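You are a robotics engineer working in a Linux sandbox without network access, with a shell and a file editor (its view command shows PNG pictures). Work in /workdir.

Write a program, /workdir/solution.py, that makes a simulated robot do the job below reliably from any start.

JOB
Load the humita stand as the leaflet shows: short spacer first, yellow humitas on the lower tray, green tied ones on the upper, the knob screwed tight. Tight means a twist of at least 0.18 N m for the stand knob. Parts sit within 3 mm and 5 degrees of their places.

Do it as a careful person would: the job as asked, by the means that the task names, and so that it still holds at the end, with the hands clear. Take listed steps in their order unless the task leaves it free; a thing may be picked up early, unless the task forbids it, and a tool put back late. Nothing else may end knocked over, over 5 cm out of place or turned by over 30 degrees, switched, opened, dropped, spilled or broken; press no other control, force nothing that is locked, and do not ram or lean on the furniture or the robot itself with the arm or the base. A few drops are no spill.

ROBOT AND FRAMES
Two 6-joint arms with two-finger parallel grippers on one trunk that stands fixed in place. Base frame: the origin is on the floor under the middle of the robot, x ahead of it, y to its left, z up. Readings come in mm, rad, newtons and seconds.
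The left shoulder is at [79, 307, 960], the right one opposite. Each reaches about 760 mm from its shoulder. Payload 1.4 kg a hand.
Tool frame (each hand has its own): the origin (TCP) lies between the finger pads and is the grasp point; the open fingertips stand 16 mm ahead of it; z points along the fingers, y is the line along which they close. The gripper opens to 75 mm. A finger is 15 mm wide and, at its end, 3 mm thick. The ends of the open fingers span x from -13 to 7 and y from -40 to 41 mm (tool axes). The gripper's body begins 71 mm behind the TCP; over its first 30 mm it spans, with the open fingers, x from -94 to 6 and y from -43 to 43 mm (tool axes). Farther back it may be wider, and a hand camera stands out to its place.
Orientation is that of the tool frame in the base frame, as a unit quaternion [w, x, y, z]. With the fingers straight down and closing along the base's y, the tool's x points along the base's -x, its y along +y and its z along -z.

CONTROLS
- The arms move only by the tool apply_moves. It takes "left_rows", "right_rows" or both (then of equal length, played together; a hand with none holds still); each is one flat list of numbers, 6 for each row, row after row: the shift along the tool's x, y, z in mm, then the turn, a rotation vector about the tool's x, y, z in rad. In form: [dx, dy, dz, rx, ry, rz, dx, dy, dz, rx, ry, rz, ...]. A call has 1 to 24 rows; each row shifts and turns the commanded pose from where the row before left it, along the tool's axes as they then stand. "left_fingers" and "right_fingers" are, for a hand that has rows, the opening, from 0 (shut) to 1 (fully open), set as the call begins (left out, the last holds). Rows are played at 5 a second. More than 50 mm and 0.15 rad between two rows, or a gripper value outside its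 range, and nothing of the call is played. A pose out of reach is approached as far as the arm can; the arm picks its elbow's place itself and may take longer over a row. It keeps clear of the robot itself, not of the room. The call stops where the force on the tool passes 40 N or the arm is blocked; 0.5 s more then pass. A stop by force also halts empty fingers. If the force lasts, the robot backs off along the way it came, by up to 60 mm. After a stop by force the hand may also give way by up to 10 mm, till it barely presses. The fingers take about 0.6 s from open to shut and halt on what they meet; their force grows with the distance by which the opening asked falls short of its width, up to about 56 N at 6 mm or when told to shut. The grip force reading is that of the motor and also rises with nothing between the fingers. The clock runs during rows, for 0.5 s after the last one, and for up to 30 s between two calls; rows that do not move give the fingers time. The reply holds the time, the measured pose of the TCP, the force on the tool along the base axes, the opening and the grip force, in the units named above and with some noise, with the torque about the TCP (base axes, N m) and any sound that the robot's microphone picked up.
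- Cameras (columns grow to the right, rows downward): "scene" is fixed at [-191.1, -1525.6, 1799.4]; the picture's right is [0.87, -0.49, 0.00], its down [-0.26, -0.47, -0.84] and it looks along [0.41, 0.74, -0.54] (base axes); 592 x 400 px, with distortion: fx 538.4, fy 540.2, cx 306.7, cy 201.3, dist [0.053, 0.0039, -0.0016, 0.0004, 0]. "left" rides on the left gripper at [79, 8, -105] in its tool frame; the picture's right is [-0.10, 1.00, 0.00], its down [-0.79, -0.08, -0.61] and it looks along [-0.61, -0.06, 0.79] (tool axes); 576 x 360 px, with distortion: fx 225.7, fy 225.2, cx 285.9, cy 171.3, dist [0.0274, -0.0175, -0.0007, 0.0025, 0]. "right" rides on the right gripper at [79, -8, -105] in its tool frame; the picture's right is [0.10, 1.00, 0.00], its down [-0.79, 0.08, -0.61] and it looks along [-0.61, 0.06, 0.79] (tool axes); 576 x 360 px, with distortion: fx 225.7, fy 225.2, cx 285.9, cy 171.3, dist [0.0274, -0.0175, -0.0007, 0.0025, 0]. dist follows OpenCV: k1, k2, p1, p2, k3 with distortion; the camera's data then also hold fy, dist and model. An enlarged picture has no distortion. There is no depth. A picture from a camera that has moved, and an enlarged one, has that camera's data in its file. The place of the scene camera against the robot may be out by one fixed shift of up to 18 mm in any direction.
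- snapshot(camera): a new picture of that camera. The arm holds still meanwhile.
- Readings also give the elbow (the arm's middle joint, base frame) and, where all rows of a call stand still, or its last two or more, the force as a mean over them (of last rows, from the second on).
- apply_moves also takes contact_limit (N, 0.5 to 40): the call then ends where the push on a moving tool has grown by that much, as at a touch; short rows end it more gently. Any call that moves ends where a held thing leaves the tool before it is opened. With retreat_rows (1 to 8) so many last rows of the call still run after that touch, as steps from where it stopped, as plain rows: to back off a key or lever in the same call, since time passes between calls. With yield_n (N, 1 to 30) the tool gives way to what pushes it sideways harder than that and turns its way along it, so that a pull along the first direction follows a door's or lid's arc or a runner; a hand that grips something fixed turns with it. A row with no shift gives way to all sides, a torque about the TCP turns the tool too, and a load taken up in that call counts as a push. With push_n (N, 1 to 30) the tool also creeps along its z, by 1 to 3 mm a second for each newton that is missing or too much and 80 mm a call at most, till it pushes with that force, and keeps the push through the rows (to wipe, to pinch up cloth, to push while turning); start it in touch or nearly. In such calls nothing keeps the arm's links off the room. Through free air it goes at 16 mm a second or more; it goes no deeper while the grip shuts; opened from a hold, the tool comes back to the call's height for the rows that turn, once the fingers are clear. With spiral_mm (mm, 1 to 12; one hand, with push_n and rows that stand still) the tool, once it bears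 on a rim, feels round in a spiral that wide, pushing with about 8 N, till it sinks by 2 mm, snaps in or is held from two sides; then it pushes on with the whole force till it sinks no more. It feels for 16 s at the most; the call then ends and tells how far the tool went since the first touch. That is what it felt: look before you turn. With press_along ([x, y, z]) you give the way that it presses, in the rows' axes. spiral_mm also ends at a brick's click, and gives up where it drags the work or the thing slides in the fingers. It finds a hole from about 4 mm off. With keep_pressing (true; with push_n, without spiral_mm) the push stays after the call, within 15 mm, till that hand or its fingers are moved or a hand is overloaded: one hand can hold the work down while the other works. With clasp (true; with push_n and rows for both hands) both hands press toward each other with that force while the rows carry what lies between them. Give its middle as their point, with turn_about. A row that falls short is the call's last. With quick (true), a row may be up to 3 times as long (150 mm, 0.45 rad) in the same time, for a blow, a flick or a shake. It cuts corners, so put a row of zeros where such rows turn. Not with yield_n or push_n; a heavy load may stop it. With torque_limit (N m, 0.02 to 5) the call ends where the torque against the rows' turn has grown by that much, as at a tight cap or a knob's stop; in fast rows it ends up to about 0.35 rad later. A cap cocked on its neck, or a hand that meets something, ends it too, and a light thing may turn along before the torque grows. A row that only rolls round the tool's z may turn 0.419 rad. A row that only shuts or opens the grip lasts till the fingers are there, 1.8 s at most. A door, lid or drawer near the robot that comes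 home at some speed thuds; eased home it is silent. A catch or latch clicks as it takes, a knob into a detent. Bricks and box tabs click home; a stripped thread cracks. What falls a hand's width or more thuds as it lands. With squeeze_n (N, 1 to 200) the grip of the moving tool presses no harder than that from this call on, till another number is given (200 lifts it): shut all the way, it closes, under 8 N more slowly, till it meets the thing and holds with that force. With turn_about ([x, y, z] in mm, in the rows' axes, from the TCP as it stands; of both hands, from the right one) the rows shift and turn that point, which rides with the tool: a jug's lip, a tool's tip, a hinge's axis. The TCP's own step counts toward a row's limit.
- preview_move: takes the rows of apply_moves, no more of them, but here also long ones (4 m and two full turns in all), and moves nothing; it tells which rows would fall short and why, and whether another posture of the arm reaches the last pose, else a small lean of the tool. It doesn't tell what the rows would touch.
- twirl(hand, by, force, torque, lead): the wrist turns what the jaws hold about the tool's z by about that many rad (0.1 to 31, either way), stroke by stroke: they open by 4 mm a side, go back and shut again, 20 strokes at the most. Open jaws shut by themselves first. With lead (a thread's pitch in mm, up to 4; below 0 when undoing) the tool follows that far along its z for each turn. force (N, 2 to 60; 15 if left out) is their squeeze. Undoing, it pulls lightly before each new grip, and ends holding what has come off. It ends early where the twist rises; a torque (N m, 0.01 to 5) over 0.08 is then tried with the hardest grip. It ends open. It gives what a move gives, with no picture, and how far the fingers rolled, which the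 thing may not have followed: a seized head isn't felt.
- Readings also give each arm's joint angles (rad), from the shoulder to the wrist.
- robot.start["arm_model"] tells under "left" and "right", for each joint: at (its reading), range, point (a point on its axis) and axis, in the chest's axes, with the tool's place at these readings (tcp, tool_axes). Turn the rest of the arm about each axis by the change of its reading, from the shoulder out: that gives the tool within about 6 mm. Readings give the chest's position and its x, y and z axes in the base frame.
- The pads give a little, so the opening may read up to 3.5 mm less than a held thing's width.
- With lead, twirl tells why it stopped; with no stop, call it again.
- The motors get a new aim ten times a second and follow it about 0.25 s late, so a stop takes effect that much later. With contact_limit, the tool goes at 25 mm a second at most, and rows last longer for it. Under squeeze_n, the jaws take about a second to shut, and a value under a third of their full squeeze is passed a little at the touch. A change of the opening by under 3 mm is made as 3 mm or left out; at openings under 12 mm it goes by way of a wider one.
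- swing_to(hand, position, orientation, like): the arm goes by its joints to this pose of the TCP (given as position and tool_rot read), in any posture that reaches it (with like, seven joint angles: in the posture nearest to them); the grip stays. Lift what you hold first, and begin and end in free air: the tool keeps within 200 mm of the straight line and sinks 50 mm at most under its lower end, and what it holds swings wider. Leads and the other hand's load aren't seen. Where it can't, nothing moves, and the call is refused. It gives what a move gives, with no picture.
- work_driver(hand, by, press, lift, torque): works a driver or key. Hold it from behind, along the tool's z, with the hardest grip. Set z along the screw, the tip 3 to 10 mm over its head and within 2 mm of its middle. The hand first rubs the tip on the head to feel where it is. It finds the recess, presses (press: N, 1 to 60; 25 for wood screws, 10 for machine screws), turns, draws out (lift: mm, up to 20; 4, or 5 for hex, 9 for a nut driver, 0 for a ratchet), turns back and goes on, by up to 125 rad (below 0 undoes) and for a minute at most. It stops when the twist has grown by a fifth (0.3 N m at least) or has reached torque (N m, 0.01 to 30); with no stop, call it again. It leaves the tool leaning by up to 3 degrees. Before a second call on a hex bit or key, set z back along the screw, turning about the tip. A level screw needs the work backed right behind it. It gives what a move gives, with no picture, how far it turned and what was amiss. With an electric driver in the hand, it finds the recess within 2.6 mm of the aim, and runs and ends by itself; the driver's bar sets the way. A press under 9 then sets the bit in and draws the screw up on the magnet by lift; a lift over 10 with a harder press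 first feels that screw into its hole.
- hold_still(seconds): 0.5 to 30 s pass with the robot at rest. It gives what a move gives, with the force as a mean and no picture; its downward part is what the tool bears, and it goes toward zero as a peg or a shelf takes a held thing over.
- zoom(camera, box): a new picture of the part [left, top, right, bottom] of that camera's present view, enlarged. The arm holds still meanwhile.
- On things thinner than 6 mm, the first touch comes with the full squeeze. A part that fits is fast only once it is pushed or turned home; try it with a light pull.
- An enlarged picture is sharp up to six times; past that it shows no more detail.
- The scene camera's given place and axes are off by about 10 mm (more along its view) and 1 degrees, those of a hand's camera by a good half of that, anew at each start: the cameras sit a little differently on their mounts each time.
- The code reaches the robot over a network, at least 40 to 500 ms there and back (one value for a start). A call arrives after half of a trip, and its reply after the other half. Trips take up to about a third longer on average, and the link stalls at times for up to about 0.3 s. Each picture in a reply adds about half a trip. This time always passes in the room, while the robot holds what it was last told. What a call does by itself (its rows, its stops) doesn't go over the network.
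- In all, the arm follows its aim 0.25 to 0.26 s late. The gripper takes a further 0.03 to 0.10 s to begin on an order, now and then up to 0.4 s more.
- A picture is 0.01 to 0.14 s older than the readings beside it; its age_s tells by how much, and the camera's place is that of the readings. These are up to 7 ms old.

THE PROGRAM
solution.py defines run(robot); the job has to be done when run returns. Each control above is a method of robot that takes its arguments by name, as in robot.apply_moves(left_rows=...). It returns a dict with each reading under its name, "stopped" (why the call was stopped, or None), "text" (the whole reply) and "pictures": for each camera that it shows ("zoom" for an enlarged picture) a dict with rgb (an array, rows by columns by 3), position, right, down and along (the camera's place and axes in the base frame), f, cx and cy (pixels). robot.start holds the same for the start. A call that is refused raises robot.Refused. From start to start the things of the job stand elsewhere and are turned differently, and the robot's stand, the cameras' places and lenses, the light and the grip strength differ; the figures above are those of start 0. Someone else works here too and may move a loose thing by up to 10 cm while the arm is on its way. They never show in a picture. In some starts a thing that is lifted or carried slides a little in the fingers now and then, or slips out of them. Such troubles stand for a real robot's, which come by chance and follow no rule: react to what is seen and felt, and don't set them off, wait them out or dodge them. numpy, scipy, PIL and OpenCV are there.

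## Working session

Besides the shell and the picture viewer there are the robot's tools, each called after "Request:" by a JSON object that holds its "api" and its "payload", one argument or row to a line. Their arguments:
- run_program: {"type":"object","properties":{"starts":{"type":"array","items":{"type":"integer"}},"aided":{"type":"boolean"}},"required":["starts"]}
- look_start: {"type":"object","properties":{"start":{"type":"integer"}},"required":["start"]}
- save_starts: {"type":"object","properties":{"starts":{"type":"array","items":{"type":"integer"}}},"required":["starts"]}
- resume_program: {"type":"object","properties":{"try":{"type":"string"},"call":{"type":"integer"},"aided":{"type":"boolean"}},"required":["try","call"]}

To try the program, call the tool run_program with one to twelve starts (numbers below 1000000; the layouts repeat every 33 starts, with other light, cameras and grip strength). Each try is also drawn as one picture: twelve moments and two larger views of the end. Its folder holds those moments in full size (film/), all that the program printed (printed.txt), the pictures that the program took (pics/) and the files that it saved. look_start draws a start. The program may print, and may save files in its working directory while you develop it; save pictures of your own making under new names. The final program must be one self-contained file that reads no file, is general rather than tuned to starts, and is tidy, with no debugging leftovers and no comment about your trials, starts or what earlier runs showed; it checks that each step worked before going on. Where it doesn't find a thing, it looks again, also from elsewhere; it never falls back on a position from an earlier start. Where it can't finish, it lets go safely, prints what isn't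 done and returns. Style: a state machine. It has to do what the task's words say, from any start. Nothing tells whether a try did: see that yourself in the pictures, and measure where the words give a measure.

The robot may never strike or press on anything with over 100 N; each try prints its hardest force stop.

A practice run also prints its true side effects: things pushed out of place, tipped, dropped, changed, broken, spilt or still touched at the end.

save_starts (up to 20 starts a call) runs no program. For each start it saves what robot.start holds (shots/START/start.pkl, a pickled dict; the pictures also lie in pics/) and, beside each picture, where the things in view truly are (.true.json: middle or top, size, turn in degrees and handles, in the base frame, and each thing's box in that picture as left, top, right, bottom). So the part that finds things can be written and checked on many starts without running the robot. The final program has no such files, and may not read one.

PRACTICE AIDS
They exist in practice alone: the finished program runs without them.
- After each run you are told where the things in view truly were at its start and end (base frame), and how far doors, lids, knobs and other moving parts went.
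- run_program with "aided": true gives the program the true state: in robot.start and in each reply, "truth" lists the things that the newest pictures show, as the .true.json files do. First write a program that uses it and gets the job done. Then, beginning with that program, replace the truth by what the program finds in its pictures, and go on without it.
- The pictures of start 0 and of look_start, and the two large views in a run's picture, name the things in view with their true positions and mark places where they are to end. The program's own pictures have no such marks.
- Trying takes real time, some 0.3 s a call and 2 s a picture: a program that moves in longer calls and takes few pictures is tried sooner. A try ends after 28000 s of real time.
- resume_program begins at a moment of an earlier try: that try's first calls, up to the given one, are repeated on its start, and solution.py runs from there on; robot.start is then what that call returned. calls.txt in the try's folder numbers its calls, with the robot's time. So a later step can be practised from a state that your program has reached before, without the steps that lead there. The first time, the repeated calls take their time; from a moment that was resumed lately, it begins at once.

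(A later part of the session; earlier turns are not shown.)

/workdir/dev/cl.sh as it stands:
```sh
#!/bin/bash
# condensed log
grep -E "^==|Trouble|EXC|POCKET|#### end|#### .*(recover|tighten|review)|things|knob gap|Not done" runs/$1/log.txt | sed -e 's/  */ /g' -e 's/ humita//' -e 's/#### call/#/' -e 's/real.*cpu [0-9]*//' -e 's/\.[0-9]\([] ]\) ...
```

```bash
cd /workdir && python dev/final.py 034
```

```text
start66 n4 dyaw  0 tray 1.8/1 foot 1.8/1 | n3 dyaw  1 tray 0.6/0 foot 1.5/1
start67 n4 dyaw -1 tray 0.9/0 foot 1.7/1 | n4 dyaw  0 tray 1.2/0 foot 1.2/0
start68 n4 dyaw -1 tray 2.6/3 foot 1.9/2 | n4 dyaw  0 tray 1.5/4 foot 1.5/4
start69 n4 dyaw -1 tray 3.5/1 foot 3.3/0 | n4 dyaw  0 tray 1.8/1 foot 1.8/1
start70 n4 dyaw  0 tray 2.0/2 foot 2.0/2 | n4 dyaw  0 tray 1.6/1 foot 1.6/1
start71 n4 dyaw  0 tray 2.4/1 foot 2.4/1 | n4 dyaw  0 tray 2.6/3 foot 2.0/3
start72 n4 dyaw -1 tray 2.1/0 foot 2.6/1 | n4 dyaw  0 tray 1.8/0 foot 0.9/0
start73 n4 dyaw  0 tray 2.6/0 foot 2.6/0 | n4 dyaw  0 tray 2.2/1 foot 2.2/1
start74 n4 dyaw  0 tray 1.8/0 foot 2.5/0 | n4 dyaw -1 tray 1.9/0 foot 3.9/1
start79 n4 dyaw  0 tray 1.0/2 foot 1.0/2 | no tray
start81 n4 dyaw  0 tray 2.4/1 foot 2.4/1 | n4 dyaw  1 tray 2.2/0 foot 1.8/1
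start90 n4 dyaw  0 tray 1.6/1 foot 1.3/1 | n4 dyaw -1 tray 3.8/2 foot 5.1/1
```

```bash
cd /workdir && dev/cl.sh 034_start71 150 | grep -v POCKET | tail -n +14 | head -24; echo; grep -n -A40 '^== knob' runs/034_start71/log.txt | cut -c1-200 | head -50
```

```text
== yellow right tilt 45 cost 2 from [446 146 746] to [ 507 -105 779. ] yaw -103
== yellow left tilt 15 cost 0 from [454. 227 746] to [451 -15 779] yaw -13
== yellow left tilt 35 cost 0 from [478 319 745] to [ 416 -160 780] yaw -14
== yellow left tilt 10 cost 0 from [393 307 743] to [363 -71 780] yaw -104
== yellow right tilt 10 cost 0 from [361 -68 779] to [362 -71. 780] yaw -104
# 482 t=934  review
== long spacer left tilt 30 cost 0 from [528 62 739] to [434 -88 806. ] yaw -13
== tray right tilt 45 cost 0 from [ 681 -421 740] to [435 -87 842. ] yaw 76
== green right tilt 20 cost 0 from [ 467 -373 745] to [ 506 -105 845] yaw 76
== green right tilt 15 cost 0 from [ 471 -295 745] to [451 -15 845] yaw 166
== green right tilt 20 cost 0 from [ 589 -240. 740] to [ 416 -160 845] yaw -14
== green right tilt 10 cost 0 from [ 483 -467 745] to [362 -70 844] yaw 76
# 664 t=1249  review
== knob left tilt 30 cost 0 from [564 314 739] to [433 -87. 872. ] yaw -44
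 knob gap inf (np.float64(0.07142857142857142), np.float64(1.0)) stefo 443,-92,813 76 | stetr 443,-92,791 -104 | stetr 442,-92,857 -14 | stakn 415,-46
Trouble: the knob is not on its seat
# 806 t=1495  recover
 things bo(472,-336) bo(452,190) tr*(435,-88) fo*(435,-88) sh*(435,-88) tr*(435,-88) ye*(415,-160) ye*(362,-71) ye*(452,-17) ye*(506,-108) gr*(454,-16
Trouble: no way to move the knob
# 841 t=1549  recover
 things bo(472,-336) bo(452,190) tr*(434,-89) fo*(434,-89) sh*(434,-89) tr*(434,-89) ye*(415,-160) ye*(362,-71) ye*(452,-17) ye*(506,-108) gr*(454,-16
Trouble: no way to move the knob
# 877 t=1608  recover
 things bo(472,-336) bo(452,190) tr*(435,-88) fo*(435,-88) sh*(435,-88) tr*(435,-88) ye*(415,-160) ye*(362,-71) ye*(452,-17) ye*(507,-108) gr*(454,-16

300:== knob left tilt 30 cost 0.0 from [564.5 314.2 739.7] to [433.6 -87.  872. ] yaw -44
301-  meas 686 [1.6 0.2 0.2] [-0.1  0.   0. ] 0.84
302-  meas 689 [-2.7  1.4  0.2] [-0.   0.1  0. ] 0.82
303-  gripped 692 34.80 27.10 [-0.5 -0.2  0.4] [-0.4  0.4 -0.1]
304-  inhand 694 NONE  [] w 34.80 tilt []
305-  inhand 698 NONE  [] w 34.80 tilt []
306-  sink 703 False 138 [-1.  -1.6  5.9] [-0.5 -0.4 -0.2]
307-  sink 709 False 138 [-0.2 -0.4  5.9] [-0.2 -0.3  0. ]
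308-  unsettled 717 [-0.2 -0.1 -3.4] [ 0.3  0.2 -0.2] q [-0.88, 0.9, 0.77, 1.05, -0.4, -0.82] lag [  5.5  37.2 -34.9  11.5  10.5   6.6]
309-  sink 719 False 138 [-0.1  0.2  6.6] [-0.4 -0.3 -0.1]
310-  sink 727 False 138 [ 1.  -0.5  6.1] [-0.3 -0.4  0. ]
311-  unsettled 735 [ 0.5 -1.5  2. ] [-0.1 -0.2 -0.1] q [-0.9, 0.89, 0.76, 1.06, -0.41, -0.84] lag [ -3.5 -22.4  28.3 -22.8 -16.2  10.7]
312-  sink 737 False 138 [-1.  -0.6  5.3] [-0.3 -0.2 -0.3]
313-  sink 741 False 138 [ 0.3 -0.1  5.7] [-0.4 -0.2 -0. ]
314-  sink 750 False 138 [ 0.2 -0.3  6.4] [-0.3 -0.3 -0.2]
315-  sink 754 False 138 [0.1 0.5 5.2] [-0.1 -0.1 -0.1]
316-  sink 759 False 138 [ 0.7 -0.2  5.2] [-0.3 -0.4  0. ]
317-  sink 764 False 138 [-0.1 -1.   5.9] [-0.4 -0.3 -0. ]
318-  sink 769 False 138 [ 0.4 -0.9  5.8] [-0.4 -0.4  0.1]
319-  sink 778 False 138 [ 0.3 -1.2  5.9] [-0.3 -0.6 -0.1]
320-  sink 784 False 138 [ 1.8 -0.9  5.1] [-0.3 -0.5 -0.2]
321-  sink 792 True 138 [ 0.5 -1.5  5. ] [-0.3 -0.3  0. ]
322-  roll 793 96 [ 4.8 -0.9  4.9] Mz 0.08 w 34.80 
323-   [795 apply_moves] {'left hand out of reach, approached as far as the arm can': "row 1 (row 1: the arm can't take that pose from this posture; short by 0.0 mm and 0.052 rad)"}
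324-  send stop 795 left hand out of reach, approached as far as the a q [-0.74, 0.87, 0.84, 0.99, 0.42, 0.84] c []
325-  tray 799 [-1.5 -1.6  1.4] [-0.  -0.1  0. ] 66 z 102.9 tilt 0.0
326-  tray 802 [-0.  -0.3 -1.2] [ 0.   0.1 -0. ] 67 z 101.7 tilt 0.1
327-  tray 805 [0.  0.  0.1] [-0.  0.  0.] 70 z 101.9 tilt 0.1
328-  knob gap inf (np.float64(0.07142857142857142), np.float64(1.0)) stefo 443,-92,813 76  | stetr 443,-92,791 -104  | stetr 442,-92,857 -14  | stakn 415,-46,867 91 148
329-Trouble: the knob is not on its seat
330-#### call 806 t=1495 real 2525 cpu 80 recover
331-#### call 808 t=1500 real 2530 cpu 80 survey
332-  tray 835 [ 0.4  0.6 -0.2] [ 0.1  0.1 -0.1] 92 z 101.6 tilt 0.2
333-  tray 837 [-0.  -0.2 -0.1] [-0. -0. -0.] 93 z 101.5 tilt 0.1
334-  tray 839 [1.  0.  0.4] [-0.1 -0.   0.1] 90 z 101.9 tilt 0.1
335-  tray 841 [-0.9  0.  -0.4] [ 0.   0.  -0.1] 92 z 101.4 tilt 0.1
336-  things bo(472,-336) bo(452,190) tr*(435,-88) fo*(435,-88) sh*(435,-88) tr*(435,-88) ye*(415,-160) ye*(362,-71) ye*(452,-17) ye*(506,-108) gr*(454,-16) gr*(508,-105) gr*(418,-161) gr*(363,-70) lo
337-#### call 841 t=1549 real 2605 cpu 81 choose
338-Trouble: no way to move the knob
339-#### call 841 t=1549 real 2605 cpu 81 recover
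340-#### call 843 t=1555 real 2612 cpu 81 survey
```

```bash
cd /workdir && dev/cl.sh 034_start66 190 | grep -v POCKET | head -36
```

```text
 things bo(477,-396) bo(473,110) tr(690,150) tr(694,-518) fo(717,-107) ye(429,260) ye(467,-8) ye(472,147) ye(469,70) gr(464,-579) gr(559,-278) gr(481,-434) gr(423,-143) kn(574,-124) lo(558,-
== aside green right tilt 10 cost 0 from [ 422 -142 739] to [ 470. -345. 746.] yaw -15
== aside yellow left tilt 15 cost 0 from [466 -8 745] to [530. 300. 740.] yaw 0
== aside long spacer right tilt 25 cost 0 from [ 558 -197. 739] to [ 560. -360. 740.] yaw -30
== aside short spacer right tilt 40 cost 0 from [564 -52 739] to [395. -30. 740.] yaw 0
== aside knob right tilt 30 cost 0 from [ 574. -124 739] to [560. 0. 740.] yaw 15
== foot right tilt 60 cost 0 from [ 717 -107 739] to [ 442. -152. 740.] yaw -23
Trouble: the hand does not get to the foot
# 221 t=356  recover
 things bo(477,-396) bo(473,110) tr(690,150) tr(694,-518) fo(717,-107) ye(526,299) ye(472,147) ye(429,260) ye(469,70) gr(464,-579) gr(558,-278) gr(469,-347) gr(480,-434) kn(560,0) lo(560,-36
== foot right tilt 55 cost 0 from [ 717 -107 739] to [ 442. -152. 740.] yaw -23
== short spacer left tilt 40 cost 0 from [395 -30 739] to [ 443 -151 754. ] yaw -3
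== tray left tilt 45 cost 0 from [689 150 740] to [ 443 -153 776. ] yaw -61
== yellow right tilt 25 cost 0 from [469 69 746] to [ 506 -116 779] yaw 119
== yellow right tilt 45 cost 0 from [471 147 746] to [ 477 -218 779] yaw 29
== yellow left tilt 30 cost 0 from [526 299. 739] to [404 -87 779] yaw 29
== yellow right tilt 10 cost 0 from [408. -89 779] to [405 -88 779] yaw 29
== yellow left tilt 30 cost 0 from [429. 260 745] to [ 377 -189 778] yaw 119
# 498 t=778  review
== long spacer right tilt 25 cost 0 from [ 560 -362 739] to [ 442 -152 806. ] yaw 29
== tray right tilt 45 cost 0 from [ 693 -518 740] to [ 442 -152 842. ] yaw 29
== green right tilt 15 cost 0 from [ 469 -346 745] to [ 507 -116 845] yaw 119
== green right tilt 10 cost 0 from [ 480 -434 746] to [ 477 -218. 845] yaw 29
== green right tilt 10 cost 0 from [ 463 -579 743] to [405 -87 845] yaw -151
== green right tilt 5 cost 2 from [ 558 -278 740] to [ 377 -189 844] yaw -61
Trouble: no free way for the right arm
# 653 t=1007  recover
 things bo(477,-396) bo(473,110) tr*(442,-153) tr*(442,-153) fo*(442,-153) ye*(406,-88) ye*(478,-218) ye*(377,-187) ye*(508,-118) gr*(406,-88) gr*(507,-116) gr*(480,-218) lo*(442,-153) sh*(4
Trouble: no way to move the green
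# 693 t=1056  recover
 things bo(477,-396) bo(473,110) tr*(442,-154) tr*(442,-154) fo*(442,-154) ye*(405,-88) ye*(478,-218) ye*(377,-187) ye*(508,-118) gr*(406,-88) gr*(506,-116) gr*(479,-218) lo*(442,-154) sh*(4
Trouble: no way to move the green
# 729 t=1101  recover
 things bo(477,-396) bo(473,110) tr*(443,-153) tr*(443,-153) fo*(443,-153) ye*(406,-88) ye*(478,-218) ye*(377,-187) ye*(508,-118) gr*(406,-88) gr*(507,-116) gr*(480,-218) lo*(443,-153) sh*(4
Trouble: no way to move the green
# 765 t=1146  recover
```

```bash
cd /workdir; ls; wc -l src/*; ls runs | tail -20; cat dev/build.sh; cat dev/cl.sh
```

```text
dev
pics
runs
shots
solution.py
src
start0
   154 src/p1_geometry.py
   275 src/p2_arm.py
   210 src/p3_views.py
   268 src/p4_world.py
   319 src/p5_seeing.py
   477 src/p6_planning.py
   346 src/p7_eyes.py
   343 src/p8_hands.py
   260 src/p9_job.py
  2652 total
029_start28
029_start29
029_start30
029_start31
029_start4
030_start20
031_start4
032_start4
034_start66
034_start67
034_start68
034_start69
034_start70
034_start71
034_start72
034_start73
034_start74
034_start79
034_start81
034_start90
#!/bin/bash
cd /workdir; cat src/p[1-9]* dev/harness.py > solution.py
if [ -f "$1" ]; then cat $1 >> solution.py; else echo "def run(robot): drive(robot${1:+,$1})" >> solution.py; fi
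python -m py_compile solution.py && rm -rf __pycache__
#!/bin/bash
# condensed log
grep -E "^==|Trouble|EXC|POCKET|#### end|#### .*(recover|tighten|review)|things|knob gap|Not done" runs/$1/log.txt | sed -e 's/  */ /g' -e 's/ humita//' -e 's/#### call/#/' -e 's/real.*cpu [0-9]*//' -e 's/\.[0-9]\([] ]\)/\1/g' | cut -c1-${2:-120}
```

```bash
cd /workdir; cat src/p8*
```

```text
# ---------------------------------------------------------------- taking and placing things

# Where a part is tried, one place after the other, till the rod's tip enters it.
PROBES = np.vstack([np.zeros(3), ring(3.3, 0, 6), ring(6.2, 0, 12)])
SHOULDER_PROBES = np.vstack([np.zeros(3), ring(2.3, 0, 6)[[0, 2, 4, 1, 3, 5]]])


class Screwing:
    """Keeps track of the knob on its thread: long strokes while it runs free, small steps at the end."""

    TWIST = 0.27        # N m above that of the running knob, at which it is left

    def __init__(self, gap):
        self.way = gap / THREAD_PITCH * 2 * np.pi       # the turn that should bring it down
        self.turned, self.free, self.wary = 0.0, [0.1], False
        self.seated = None      # how far it had turned when it met the hub
        self.tight = False

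    def height(self):
        return max(0.0, self.way - self.turned) * THREAD_PITCH / (2 * np.pi)

    def hopeful(self):
        return self.turned < self.way + 4 * np.pi

    def step(self):
        """How far the knob may go before the twist is read again."""
        if self.seated:
            return deg(4)
        return deg(12) if self.wary else max(deg(12), self.way - deg(130) - self.turned)

    def note(self, step, torque, stopped):
        """Take in a step and the torque at its end."""
        self.turned += step
        twist = torque - np.median(self.free)
        self.wary = bool(stopped)
        if self.seated:
            self.tight = twist > self.TWIST * (0.7 if self.turned > self.seated + deg(70) else 1)
            self.seated = self.seated if twist > 0.04 else None
        elif twist > 0.08:
            self.seated = self.turned
        elif not stopped:
            self.free.append(torque)


class Hands:
    """Everything that is done with the grippers."""

    def __init__(self, cell, eyes):
        self.cell, self.eyes, self.world = cell, eyes, cell.world

    def rise(self, arm, height, speed=70, wait=0):
        arm.glide(self.world.raised(arm, arm.tool, arm.tool[2, 3] + height), speed, wait)

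    def approach(self, arm, thing, grasp):
        """Bring the open hand over a thing, and make sure that it is still there."""
        world, (wide, close) = self.world, openings(thing.kind)
        for _ in range(2):
            self.eyes.locate(arm, thing, wide)
            T = level(thing.pose) @ grasp
            costs = [crowding_cost(world.changed([thing]), arm, T, opening) for opening in (wide, close)]
            hover = world.raised(arm, T, T[2, 3] + thing.height - GRIPS[thing.kind].corner + 14)
            self.cell.hover(arm, hover, wide if costs[0] < costs[1] + 0.7 else close)
            if not thing.on_table and self.eyes.sight_top_tray(arm):
                break
            seen = self.eyes.remeasure(arm, thing, 5.0)
            if seen is not None:
                thing.pose = seen if thing.kind == 'tray' else shift(*(seen - thing.pose)[:2, 3] / 2) @ thing.pose
                break

    def take(self, arm, thing, grasp, squeeze=None):
        """Close the hand on a thing."""
        grip = GRIPS[thing.kind]
        self.approach(arm, thing, grasp)
        frame, opening = level(thing.pose), arm.opening
        for T in shift(z=[0, 3, 6]) @ frame @ grasp:
            arm.glide(T, 50, wait=1)
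            arm.settle(T, level=1.5, height=1.2, turn=deg(1.5), point=PINCH)
            if arm.miss(T, PINCH) > 5:
                raise Trouble('the hand does not get to the ' + thing.kind)
            arm.rest(2, opening=0, squeeze_n=squeeze or grip.squeeze)
            if arm.width < grip.width + 5:
                break
            arm.rest(2, opening=max(opening, min(75, arm.width + 6)))
        else:
            raise Trouble('the fingers do not close on the ' + thing.kind)
        across = arm.tool[:3, 1]
        frame[:2, 3] -= across[:2] * apply(inv(arm.tool), frame[:3, 3] + (grip.corner + 8) * UP)[1]
        if thing.kind in HUMITAS + ('foot',):
            frame = frame @ spin(2, wrap(heading(across) - yaw_of(frame), np.pi / 2))
        thing.grasp = inv(frame) @ arm.tool
        arm.held, arm.weight = thing, grip.weight
        arm.check_hold()

    def lift(self, arm):
        """Lift the held thing; a tray is first drawn out from under the stand."""
        for tray in self.world.of('tray'):
            away = np.r_[arm.held.xy - tray.xy, 0]
            if tray.fitted and arm.held.kind == 'tray' and norm(away) < TRAYS_APART - 5:
                arm.glide(shift(z=9) @ arm.tool, 30, wait=1)
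                arm.glide(shift(*away * (TRAYS_APART / norm(away) - 1)) @ arm.tool, 50, wait=1)
        self.rise(arm, 25, 50, wait=2)
        self.eyes.inspect(arm)

    def let_go(self, arm, at, rise):
        """Open the fingers and lift the hand off what it held."""
        arm.rest(2, opening=openings(arm.held.kind)[1] + 2)
        thing = arm.part_with()
        if thing.kind == 'foot':
            self.world.move_stand(at)
        thing.pose = at
        self.rise(arm, rise)

    def slide(self, arm, target):
        """Slide the held foot over the table, bearing most of its weight."""
        foot = arm.held
        arm.glide(arm.tool, wait=2)
        for attempt in range(4):
            now = arm.tool @ inv(foot.grasp)
            way = (target - now)[:3, 3] * (1, 1, 0)
            if norm(way) < 3 and abs(wrap(yaw_of(target) - yaw_of(now))) < deg(5):
                break
            arm.push = way / norm(way) * (0.6 + 0.5 * attempt)
            arm.glide(target @ foot.grasp, 45, wait=1)
        self.leave_foot(arm)

    def leave_foot(self, arm):
        arm.weight, arm.push = 0.0, np.zeros(3)
        arm.glide(arm.tool, wait=2)
        at = arm.tool @ inv(arm.held.grasp)
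        self.let_go(arm, upright(*at[:2, 3], TABLE, yaw_of(at)), 65)

    def draw_in(self, arm, thing):
        """Sweep a far thing nearer."""
        self.eyes.locate(arm, thing, 75)
        stroke = best_sweep(self.world, [arm], thing, 2)
        if not stroke:
            raise Trouble('no room to draw the %s nearer' % thing.kind)
        self.cell.hover(arm, self.world.raised(arm, stroke.path[0], stroke.path[0][2, 3] + 45))
        arm.follow(arm.through(shift(z=[25, 10, 0]) @ stroke.path[0]), 40, wait=1)
        arm.settle(stroke.path[0], level=4, height=2, turn=deg(2), point=PINCH, tries=3)
        arm.follow(arm.through(stroke.path), 35, wait=1)
        thing.pose = stroke.target
        arm.follow(arm.through(shift(z=[0, 15, 50]) @ arm.tool @ shift(x=-12, z=-8)), 50)

    def carry(self, arm, target, height):
        """Bring the held thing to some height over a target."""
        T = target @ arm.held.grasp
        self.cell.hover(arm, self.world.raised(arm, T, T[2, 3] + height, 0))
        self.eyes.inspect(arm)

    def set_down(self, arm, target):
        """Lower the held thing to a target on the table beneath it, and let go."""
        thing = arm.held
        T = shift(z=4 if thing.kind in HUMITAS else 1.2) @ target @ thing.grasp
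        arm.glide(shift(z=6) @ T, 50, wait=1)
        arm.glide(T, 30, wait=1)
        arm.settle(T, 3.0, 1.5, point=apply(inv(thing.grasp), (0, 0, 5)))
        if thing.kind == 'tray':
            arm.weight = 0.0
            arm.glide(shift(z=-1.5) @ arm.tool, 20, wait=1)
        self.leave(arm, target[2, 3])

    def leave(self, arm, z):
        """Let the held thing come to rest at a height, and lift the hand clear of it."""
        at, kind = arm.tool @ inv(arm.held.grasp), arm.held.kind
        self.let_go(arm, upright(*at[:2, 3], z, yaw_of(at)), arm.held.height - GRIPS[kind].corner + 14)

    def put(self, arm, target):
        """Put the held thing down on the table."""
        way = (arm.tool @ inv(arm.held.grasp) - target)[:3, 3]
        if norm(way[:2]) > 15 or way[2] > 40:
            self.carry(arm, target, 30)
        self.set_down(arm, target)

    def lay(self, arm, pocket):
        """Lay the held humita in a pocket of the top tray, looking at the tray anew after each step down."""
        tray, humita = self.world.top_tray(), arm.held
        self.carry(arm, tray.pose @ pocket, 36)
        centre = apply(inv(humita.grasp), (0, 0, 5))
        ahead = np.sign(humita.grasp[1, 1]) * (1.1 - 1.7 * lean(humita.grasp))      # it lands so far beyond its place

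        def aim(height):
            return shift(z=height) @ tray.pose @ pocket @ shift(x=-ahead) @ humita.grasp

        self.eyes.sight_top_tray(arm)
        arm.glide(aim(10), 50, wait=1)
        arm.settle(aim(10), level=2.0, height=3, point=centre, tries=3)
        arm.glide(aim(4), 30, wait=1)
        for _ in range(3):
            arm.settle(aim(4), level=0.9, height=2.0, point=centre, tries=4)
            if not self.eyes.sight_top_tray(arm) or arm.miss(aim(4), centre, axes=2) < 1.0:
                break
        floor = (tray.pose @ pocket)[2, 3]
        if (arm.tool @ inv(humita.grasp))[2, 3] > floor + 12:
            raise Trouble('the %s does not go down into its pocket' % humita.kind)
        self.leave(arm, floor)

    def sink(self, arm, seat, z, slack):
        """Lower the held part along the rod to a height, pressing lightly if need be. True if it got there."""
        for force in (0.0, 2.0):
            arm.push = -force * UP
            arm.glide(shift(z=z - seat[2, 3]) @ seat @ arm.held.grasp, 25, wait=1)
            arm.push = np.zeros(3)
            if (arm.tool @ inv(arm.held.grasp))[2, 3] < z + slack:
                return True
        return False

    def find_tip(self, arm, seat):
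        """Lower the held part over the rod's tip, feeling round for it. Returns the seat as it was felt."""
        thing = arm.held
        depth, slack = (8.5, 5.0) if thing.kind == 'knob' else (12.0, 6.0)
        self.carry(arm, over_rod(seat), 6)
        for probe in shift(*PROBES.T) @ seat:
            above = over_rod(probe) @ thing.grasp
            arm.glide(above, 30, wait=1)
            arm.settle(above, level=0.7, height=3, turn=deg(0.7), point=inv(thing.grasp)[:3, 3])
            if self.sink(arm, probe, TABLE + ROD_TOP - depth, slack):
                return probe
            arm.glide(above, 30)
        raise Trouble('the %s does not go over the rod' % thing.kind)

    def rub(self, arm, seat, azimuth):
        """Push the held part slowly to and fro across the rod, bearing on it lightly and turning it a little."""
        height, commands = (arm.tool @ inv(arm.held.grasp))[2, 3] - 6, []
        for a, yaw in zip(azimuth + deg([0, 180, 60, 240, 120, 300]), deg([3, -3, 6, -6, 9, 0])):
            q = arm.cal.joints(shift(z=height - seat[2, 3]) @ seat @ spin(2, yaw) @ arm.held.grasp)
            for force in (0.8, 1.8, 2.8, 2.8):
                arm.push = np.array([force * np.cos(a), force * np.sin(a), -0.4])
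                commands.append(q + arm.sag(q))
        arm.push = np.zeros(3)
        arm.send(commands + [q + arm.sag(q)], 1)

    def pass_shoulder(self, arm, seat):
        """Get the held part from the round stud onto the square rod. Returns the seat as it was felt."""
        for k, probe in enumerate(shift(*SHOULDER_PROBES.T) @ seat):
            if k:
                arm.glide(shift(z=TABLE + 137 - seat[2, 3]) @ probe @ arm.held.grasp, 25, wait=1)
            if self.sink(arm, probe, TABLE + 118, 5.0):
                return probe
            self.rub(arm, probe, deg(30) * k)
            if self.sink(arm, probe, TABLE + 118, 5.0):
                return probe
        return None

    def thread(self, arm, seat):
        """Lower the held spacer or tray down the rod."""
        thing = arm.held
        felt = self.pass_shoulder(arm, self.find_tip(arm, seat))
        end = release_pose(thing.kind, shift(z=1.5) @ seat, thing.grasp)[2, 3]
        for z in [z for z in TABLE + np.array([95, 70]) if z > end + 6] + [end] if felt is not None else ():
            felt = shift(*(arm.tool @ inv(thing.grasp) - felt)[:2, 3] / 2) @ felt
            if not self.sink(arm, felt, z, 5.0):
                self.rub(arm, felt, 0.0)
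                if not self.sink(arm, felt, z, 7.0):
                    felt = None
                    break
        if felt is None:
            arm.glide(over_rod(seat) @ thing.grasp, 25)
            raise Trouble('the %s sticks on the rod' % thing.kind)
        self.let_go(arm, seat, TABLE + ROD_TOP + 25 - arm.tool[2, 3])

    def turn_tray(self, arm, tray, grasp, yaw):
        """Take the top tray by its hub, and turn it in its play on the rod to a yaw."""
        self.take(arm, tray, grasp, 15)
        arm.part_with()
        for attempt in range(3):
            seen = self.eyes.sight_top_tray(arm)
            miss, hub = wrap(yaw - yaw_of(tray.pose), np.pi / 2), shift(*tray.pose[:3, 3])
            if attempt and not seen or abs(miss) < deg(0.4):
                break
            T = hub @ spin(2, miss) @ inv(hub) @ arm.tool
            arm.glide(T, 25, wait=1)
            arm.settle(T, level=1.5, height=2.5, turn=deg(0.5), point=PINCH, tries=2)
        arm.rest(3, opening=openings('tray')[1] + 2)
        self.rise(arm, TABLE + ROD_TOP + 25 - arm.tool[2, 3])

    def roll(self, arm, centre, grasp, start, end, speed=200, wait=0, **options):
        """Swing the hand round the knob's axis. Returns why it was stopped, or None."""
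        yaws = np.linspace(start, end, int(abs(end - start) / deg(4)) + 2)[1:]
        return arm.follow(arm.through(centre @ spin(2, yaws) @ grasp), speed, wait, **options)

    def start_knob(self, arm, seat):
        """Set the held knob on the stud, and give it a first turn."""
        first, last = widest_turn(self.world, arm, over_rod(seat), arm.held.grasp)
        last = max(last, first - 4 * KNOB_FACE)
        felt = self.find_tip(arm, seat @ spin(2, first)) @ spin(2, -first)
        arm.push = -2.0 * UP
        self.roll(arm, felt @ shift(z=THREAD_LENGTH), arm.held.grasp, first, last, 150)
        arm.push = np.zeros(3)
        arm.glide(arm.tool, wait=1)
        self.let_go(arm, seat @ shift(z=THREAD_LENGTH), 35)

    def screw(self, arm, centre, grasp, first, stroke, gap):
        """Turn the knob clockwise, stroke by stroke, till it is tight; gap is how high it stands now."""
        wide, screwing = openings('knob')[0], Screwing(gap)
        start = centre @ shift(z=gap) @ spin(2, first) @ grasp
        self.cell.hover(arm, self.world.raised(arm, start, start[2, 3] + 30), wide)
        arm.glide(start, 50, wait=2)
        while screwing.hopeful():
            arm.rest(2, opening=0, squeeze_n=32)
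            if abs(arm.width - GRIPS['knob'].width) > 4:
                raise Trouble('the knob is not between the fingers')
            yaw = first
            while yaw > first - stroke + 0.01 and not screwing.tight:
                step, quick = min(screwing.step(), yaw - first + stroke), screwing.step() > deg(20)
                arm.push = -2.0 * UP * (screwing.turned < 2 * np.pi)
                stopped = self.roll(arm, centre @ shift(z=screwing.height()), grasp, yaw, yaw - step,
                                    *(220, 0) if quick else (120, 2), **({'torque_limit': 0.25} if quick else {}))
                arm.push = np.zeros(3)
                step = wrap(yaw - yaw_of(arm.tool @ inv(grasp))) if stopped else step
                screwing.note(step, arm.moment[2], stopped)
                yaw -= step
            here = centre @ shift(z=screwing.height())
            if screwing.seated:
                self.roll(arm, here, grasp, yaw, yaw + deg(2.5), 100)
            arm.rest(2, opening=wide)
            if screwing.tight:
                break
            self.roll(arm, here, grasp, yaw, first, 250, 1)
        self.rise(arm, 35)
        if not screwing.tight:
            raise Trouble('the knob does not get tight')

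    def withdraw(self, arm, places):
        """Get the hand free. What it holds goes to the first of the places that it gets to, or else straight down."""
        arm.push = np.zeros(3)
        if not arm.held:
            arm.rest(2, opening=min(75, max(arm.opening, arm.width + 12)))
            return self.rise(arm, 50)
        if arm.held.kind == 'foot':
            return self.leave_foot(arm)
        for place in places:
            try:
                return self.put(arm, place)
            except Trouble:
                if not arm.held:
                    raise
        at = arm.tool @ inv(arm.held.grasp)
        z = self.world.support(arm.held.kind, at)[0]
        arm.follow(arm.through(shift(z=np.linspace(0, z + 2 - at[2, 3], 12)) @ arm.tool), 40, wait=2)
        return self.leave(arm, z)
```

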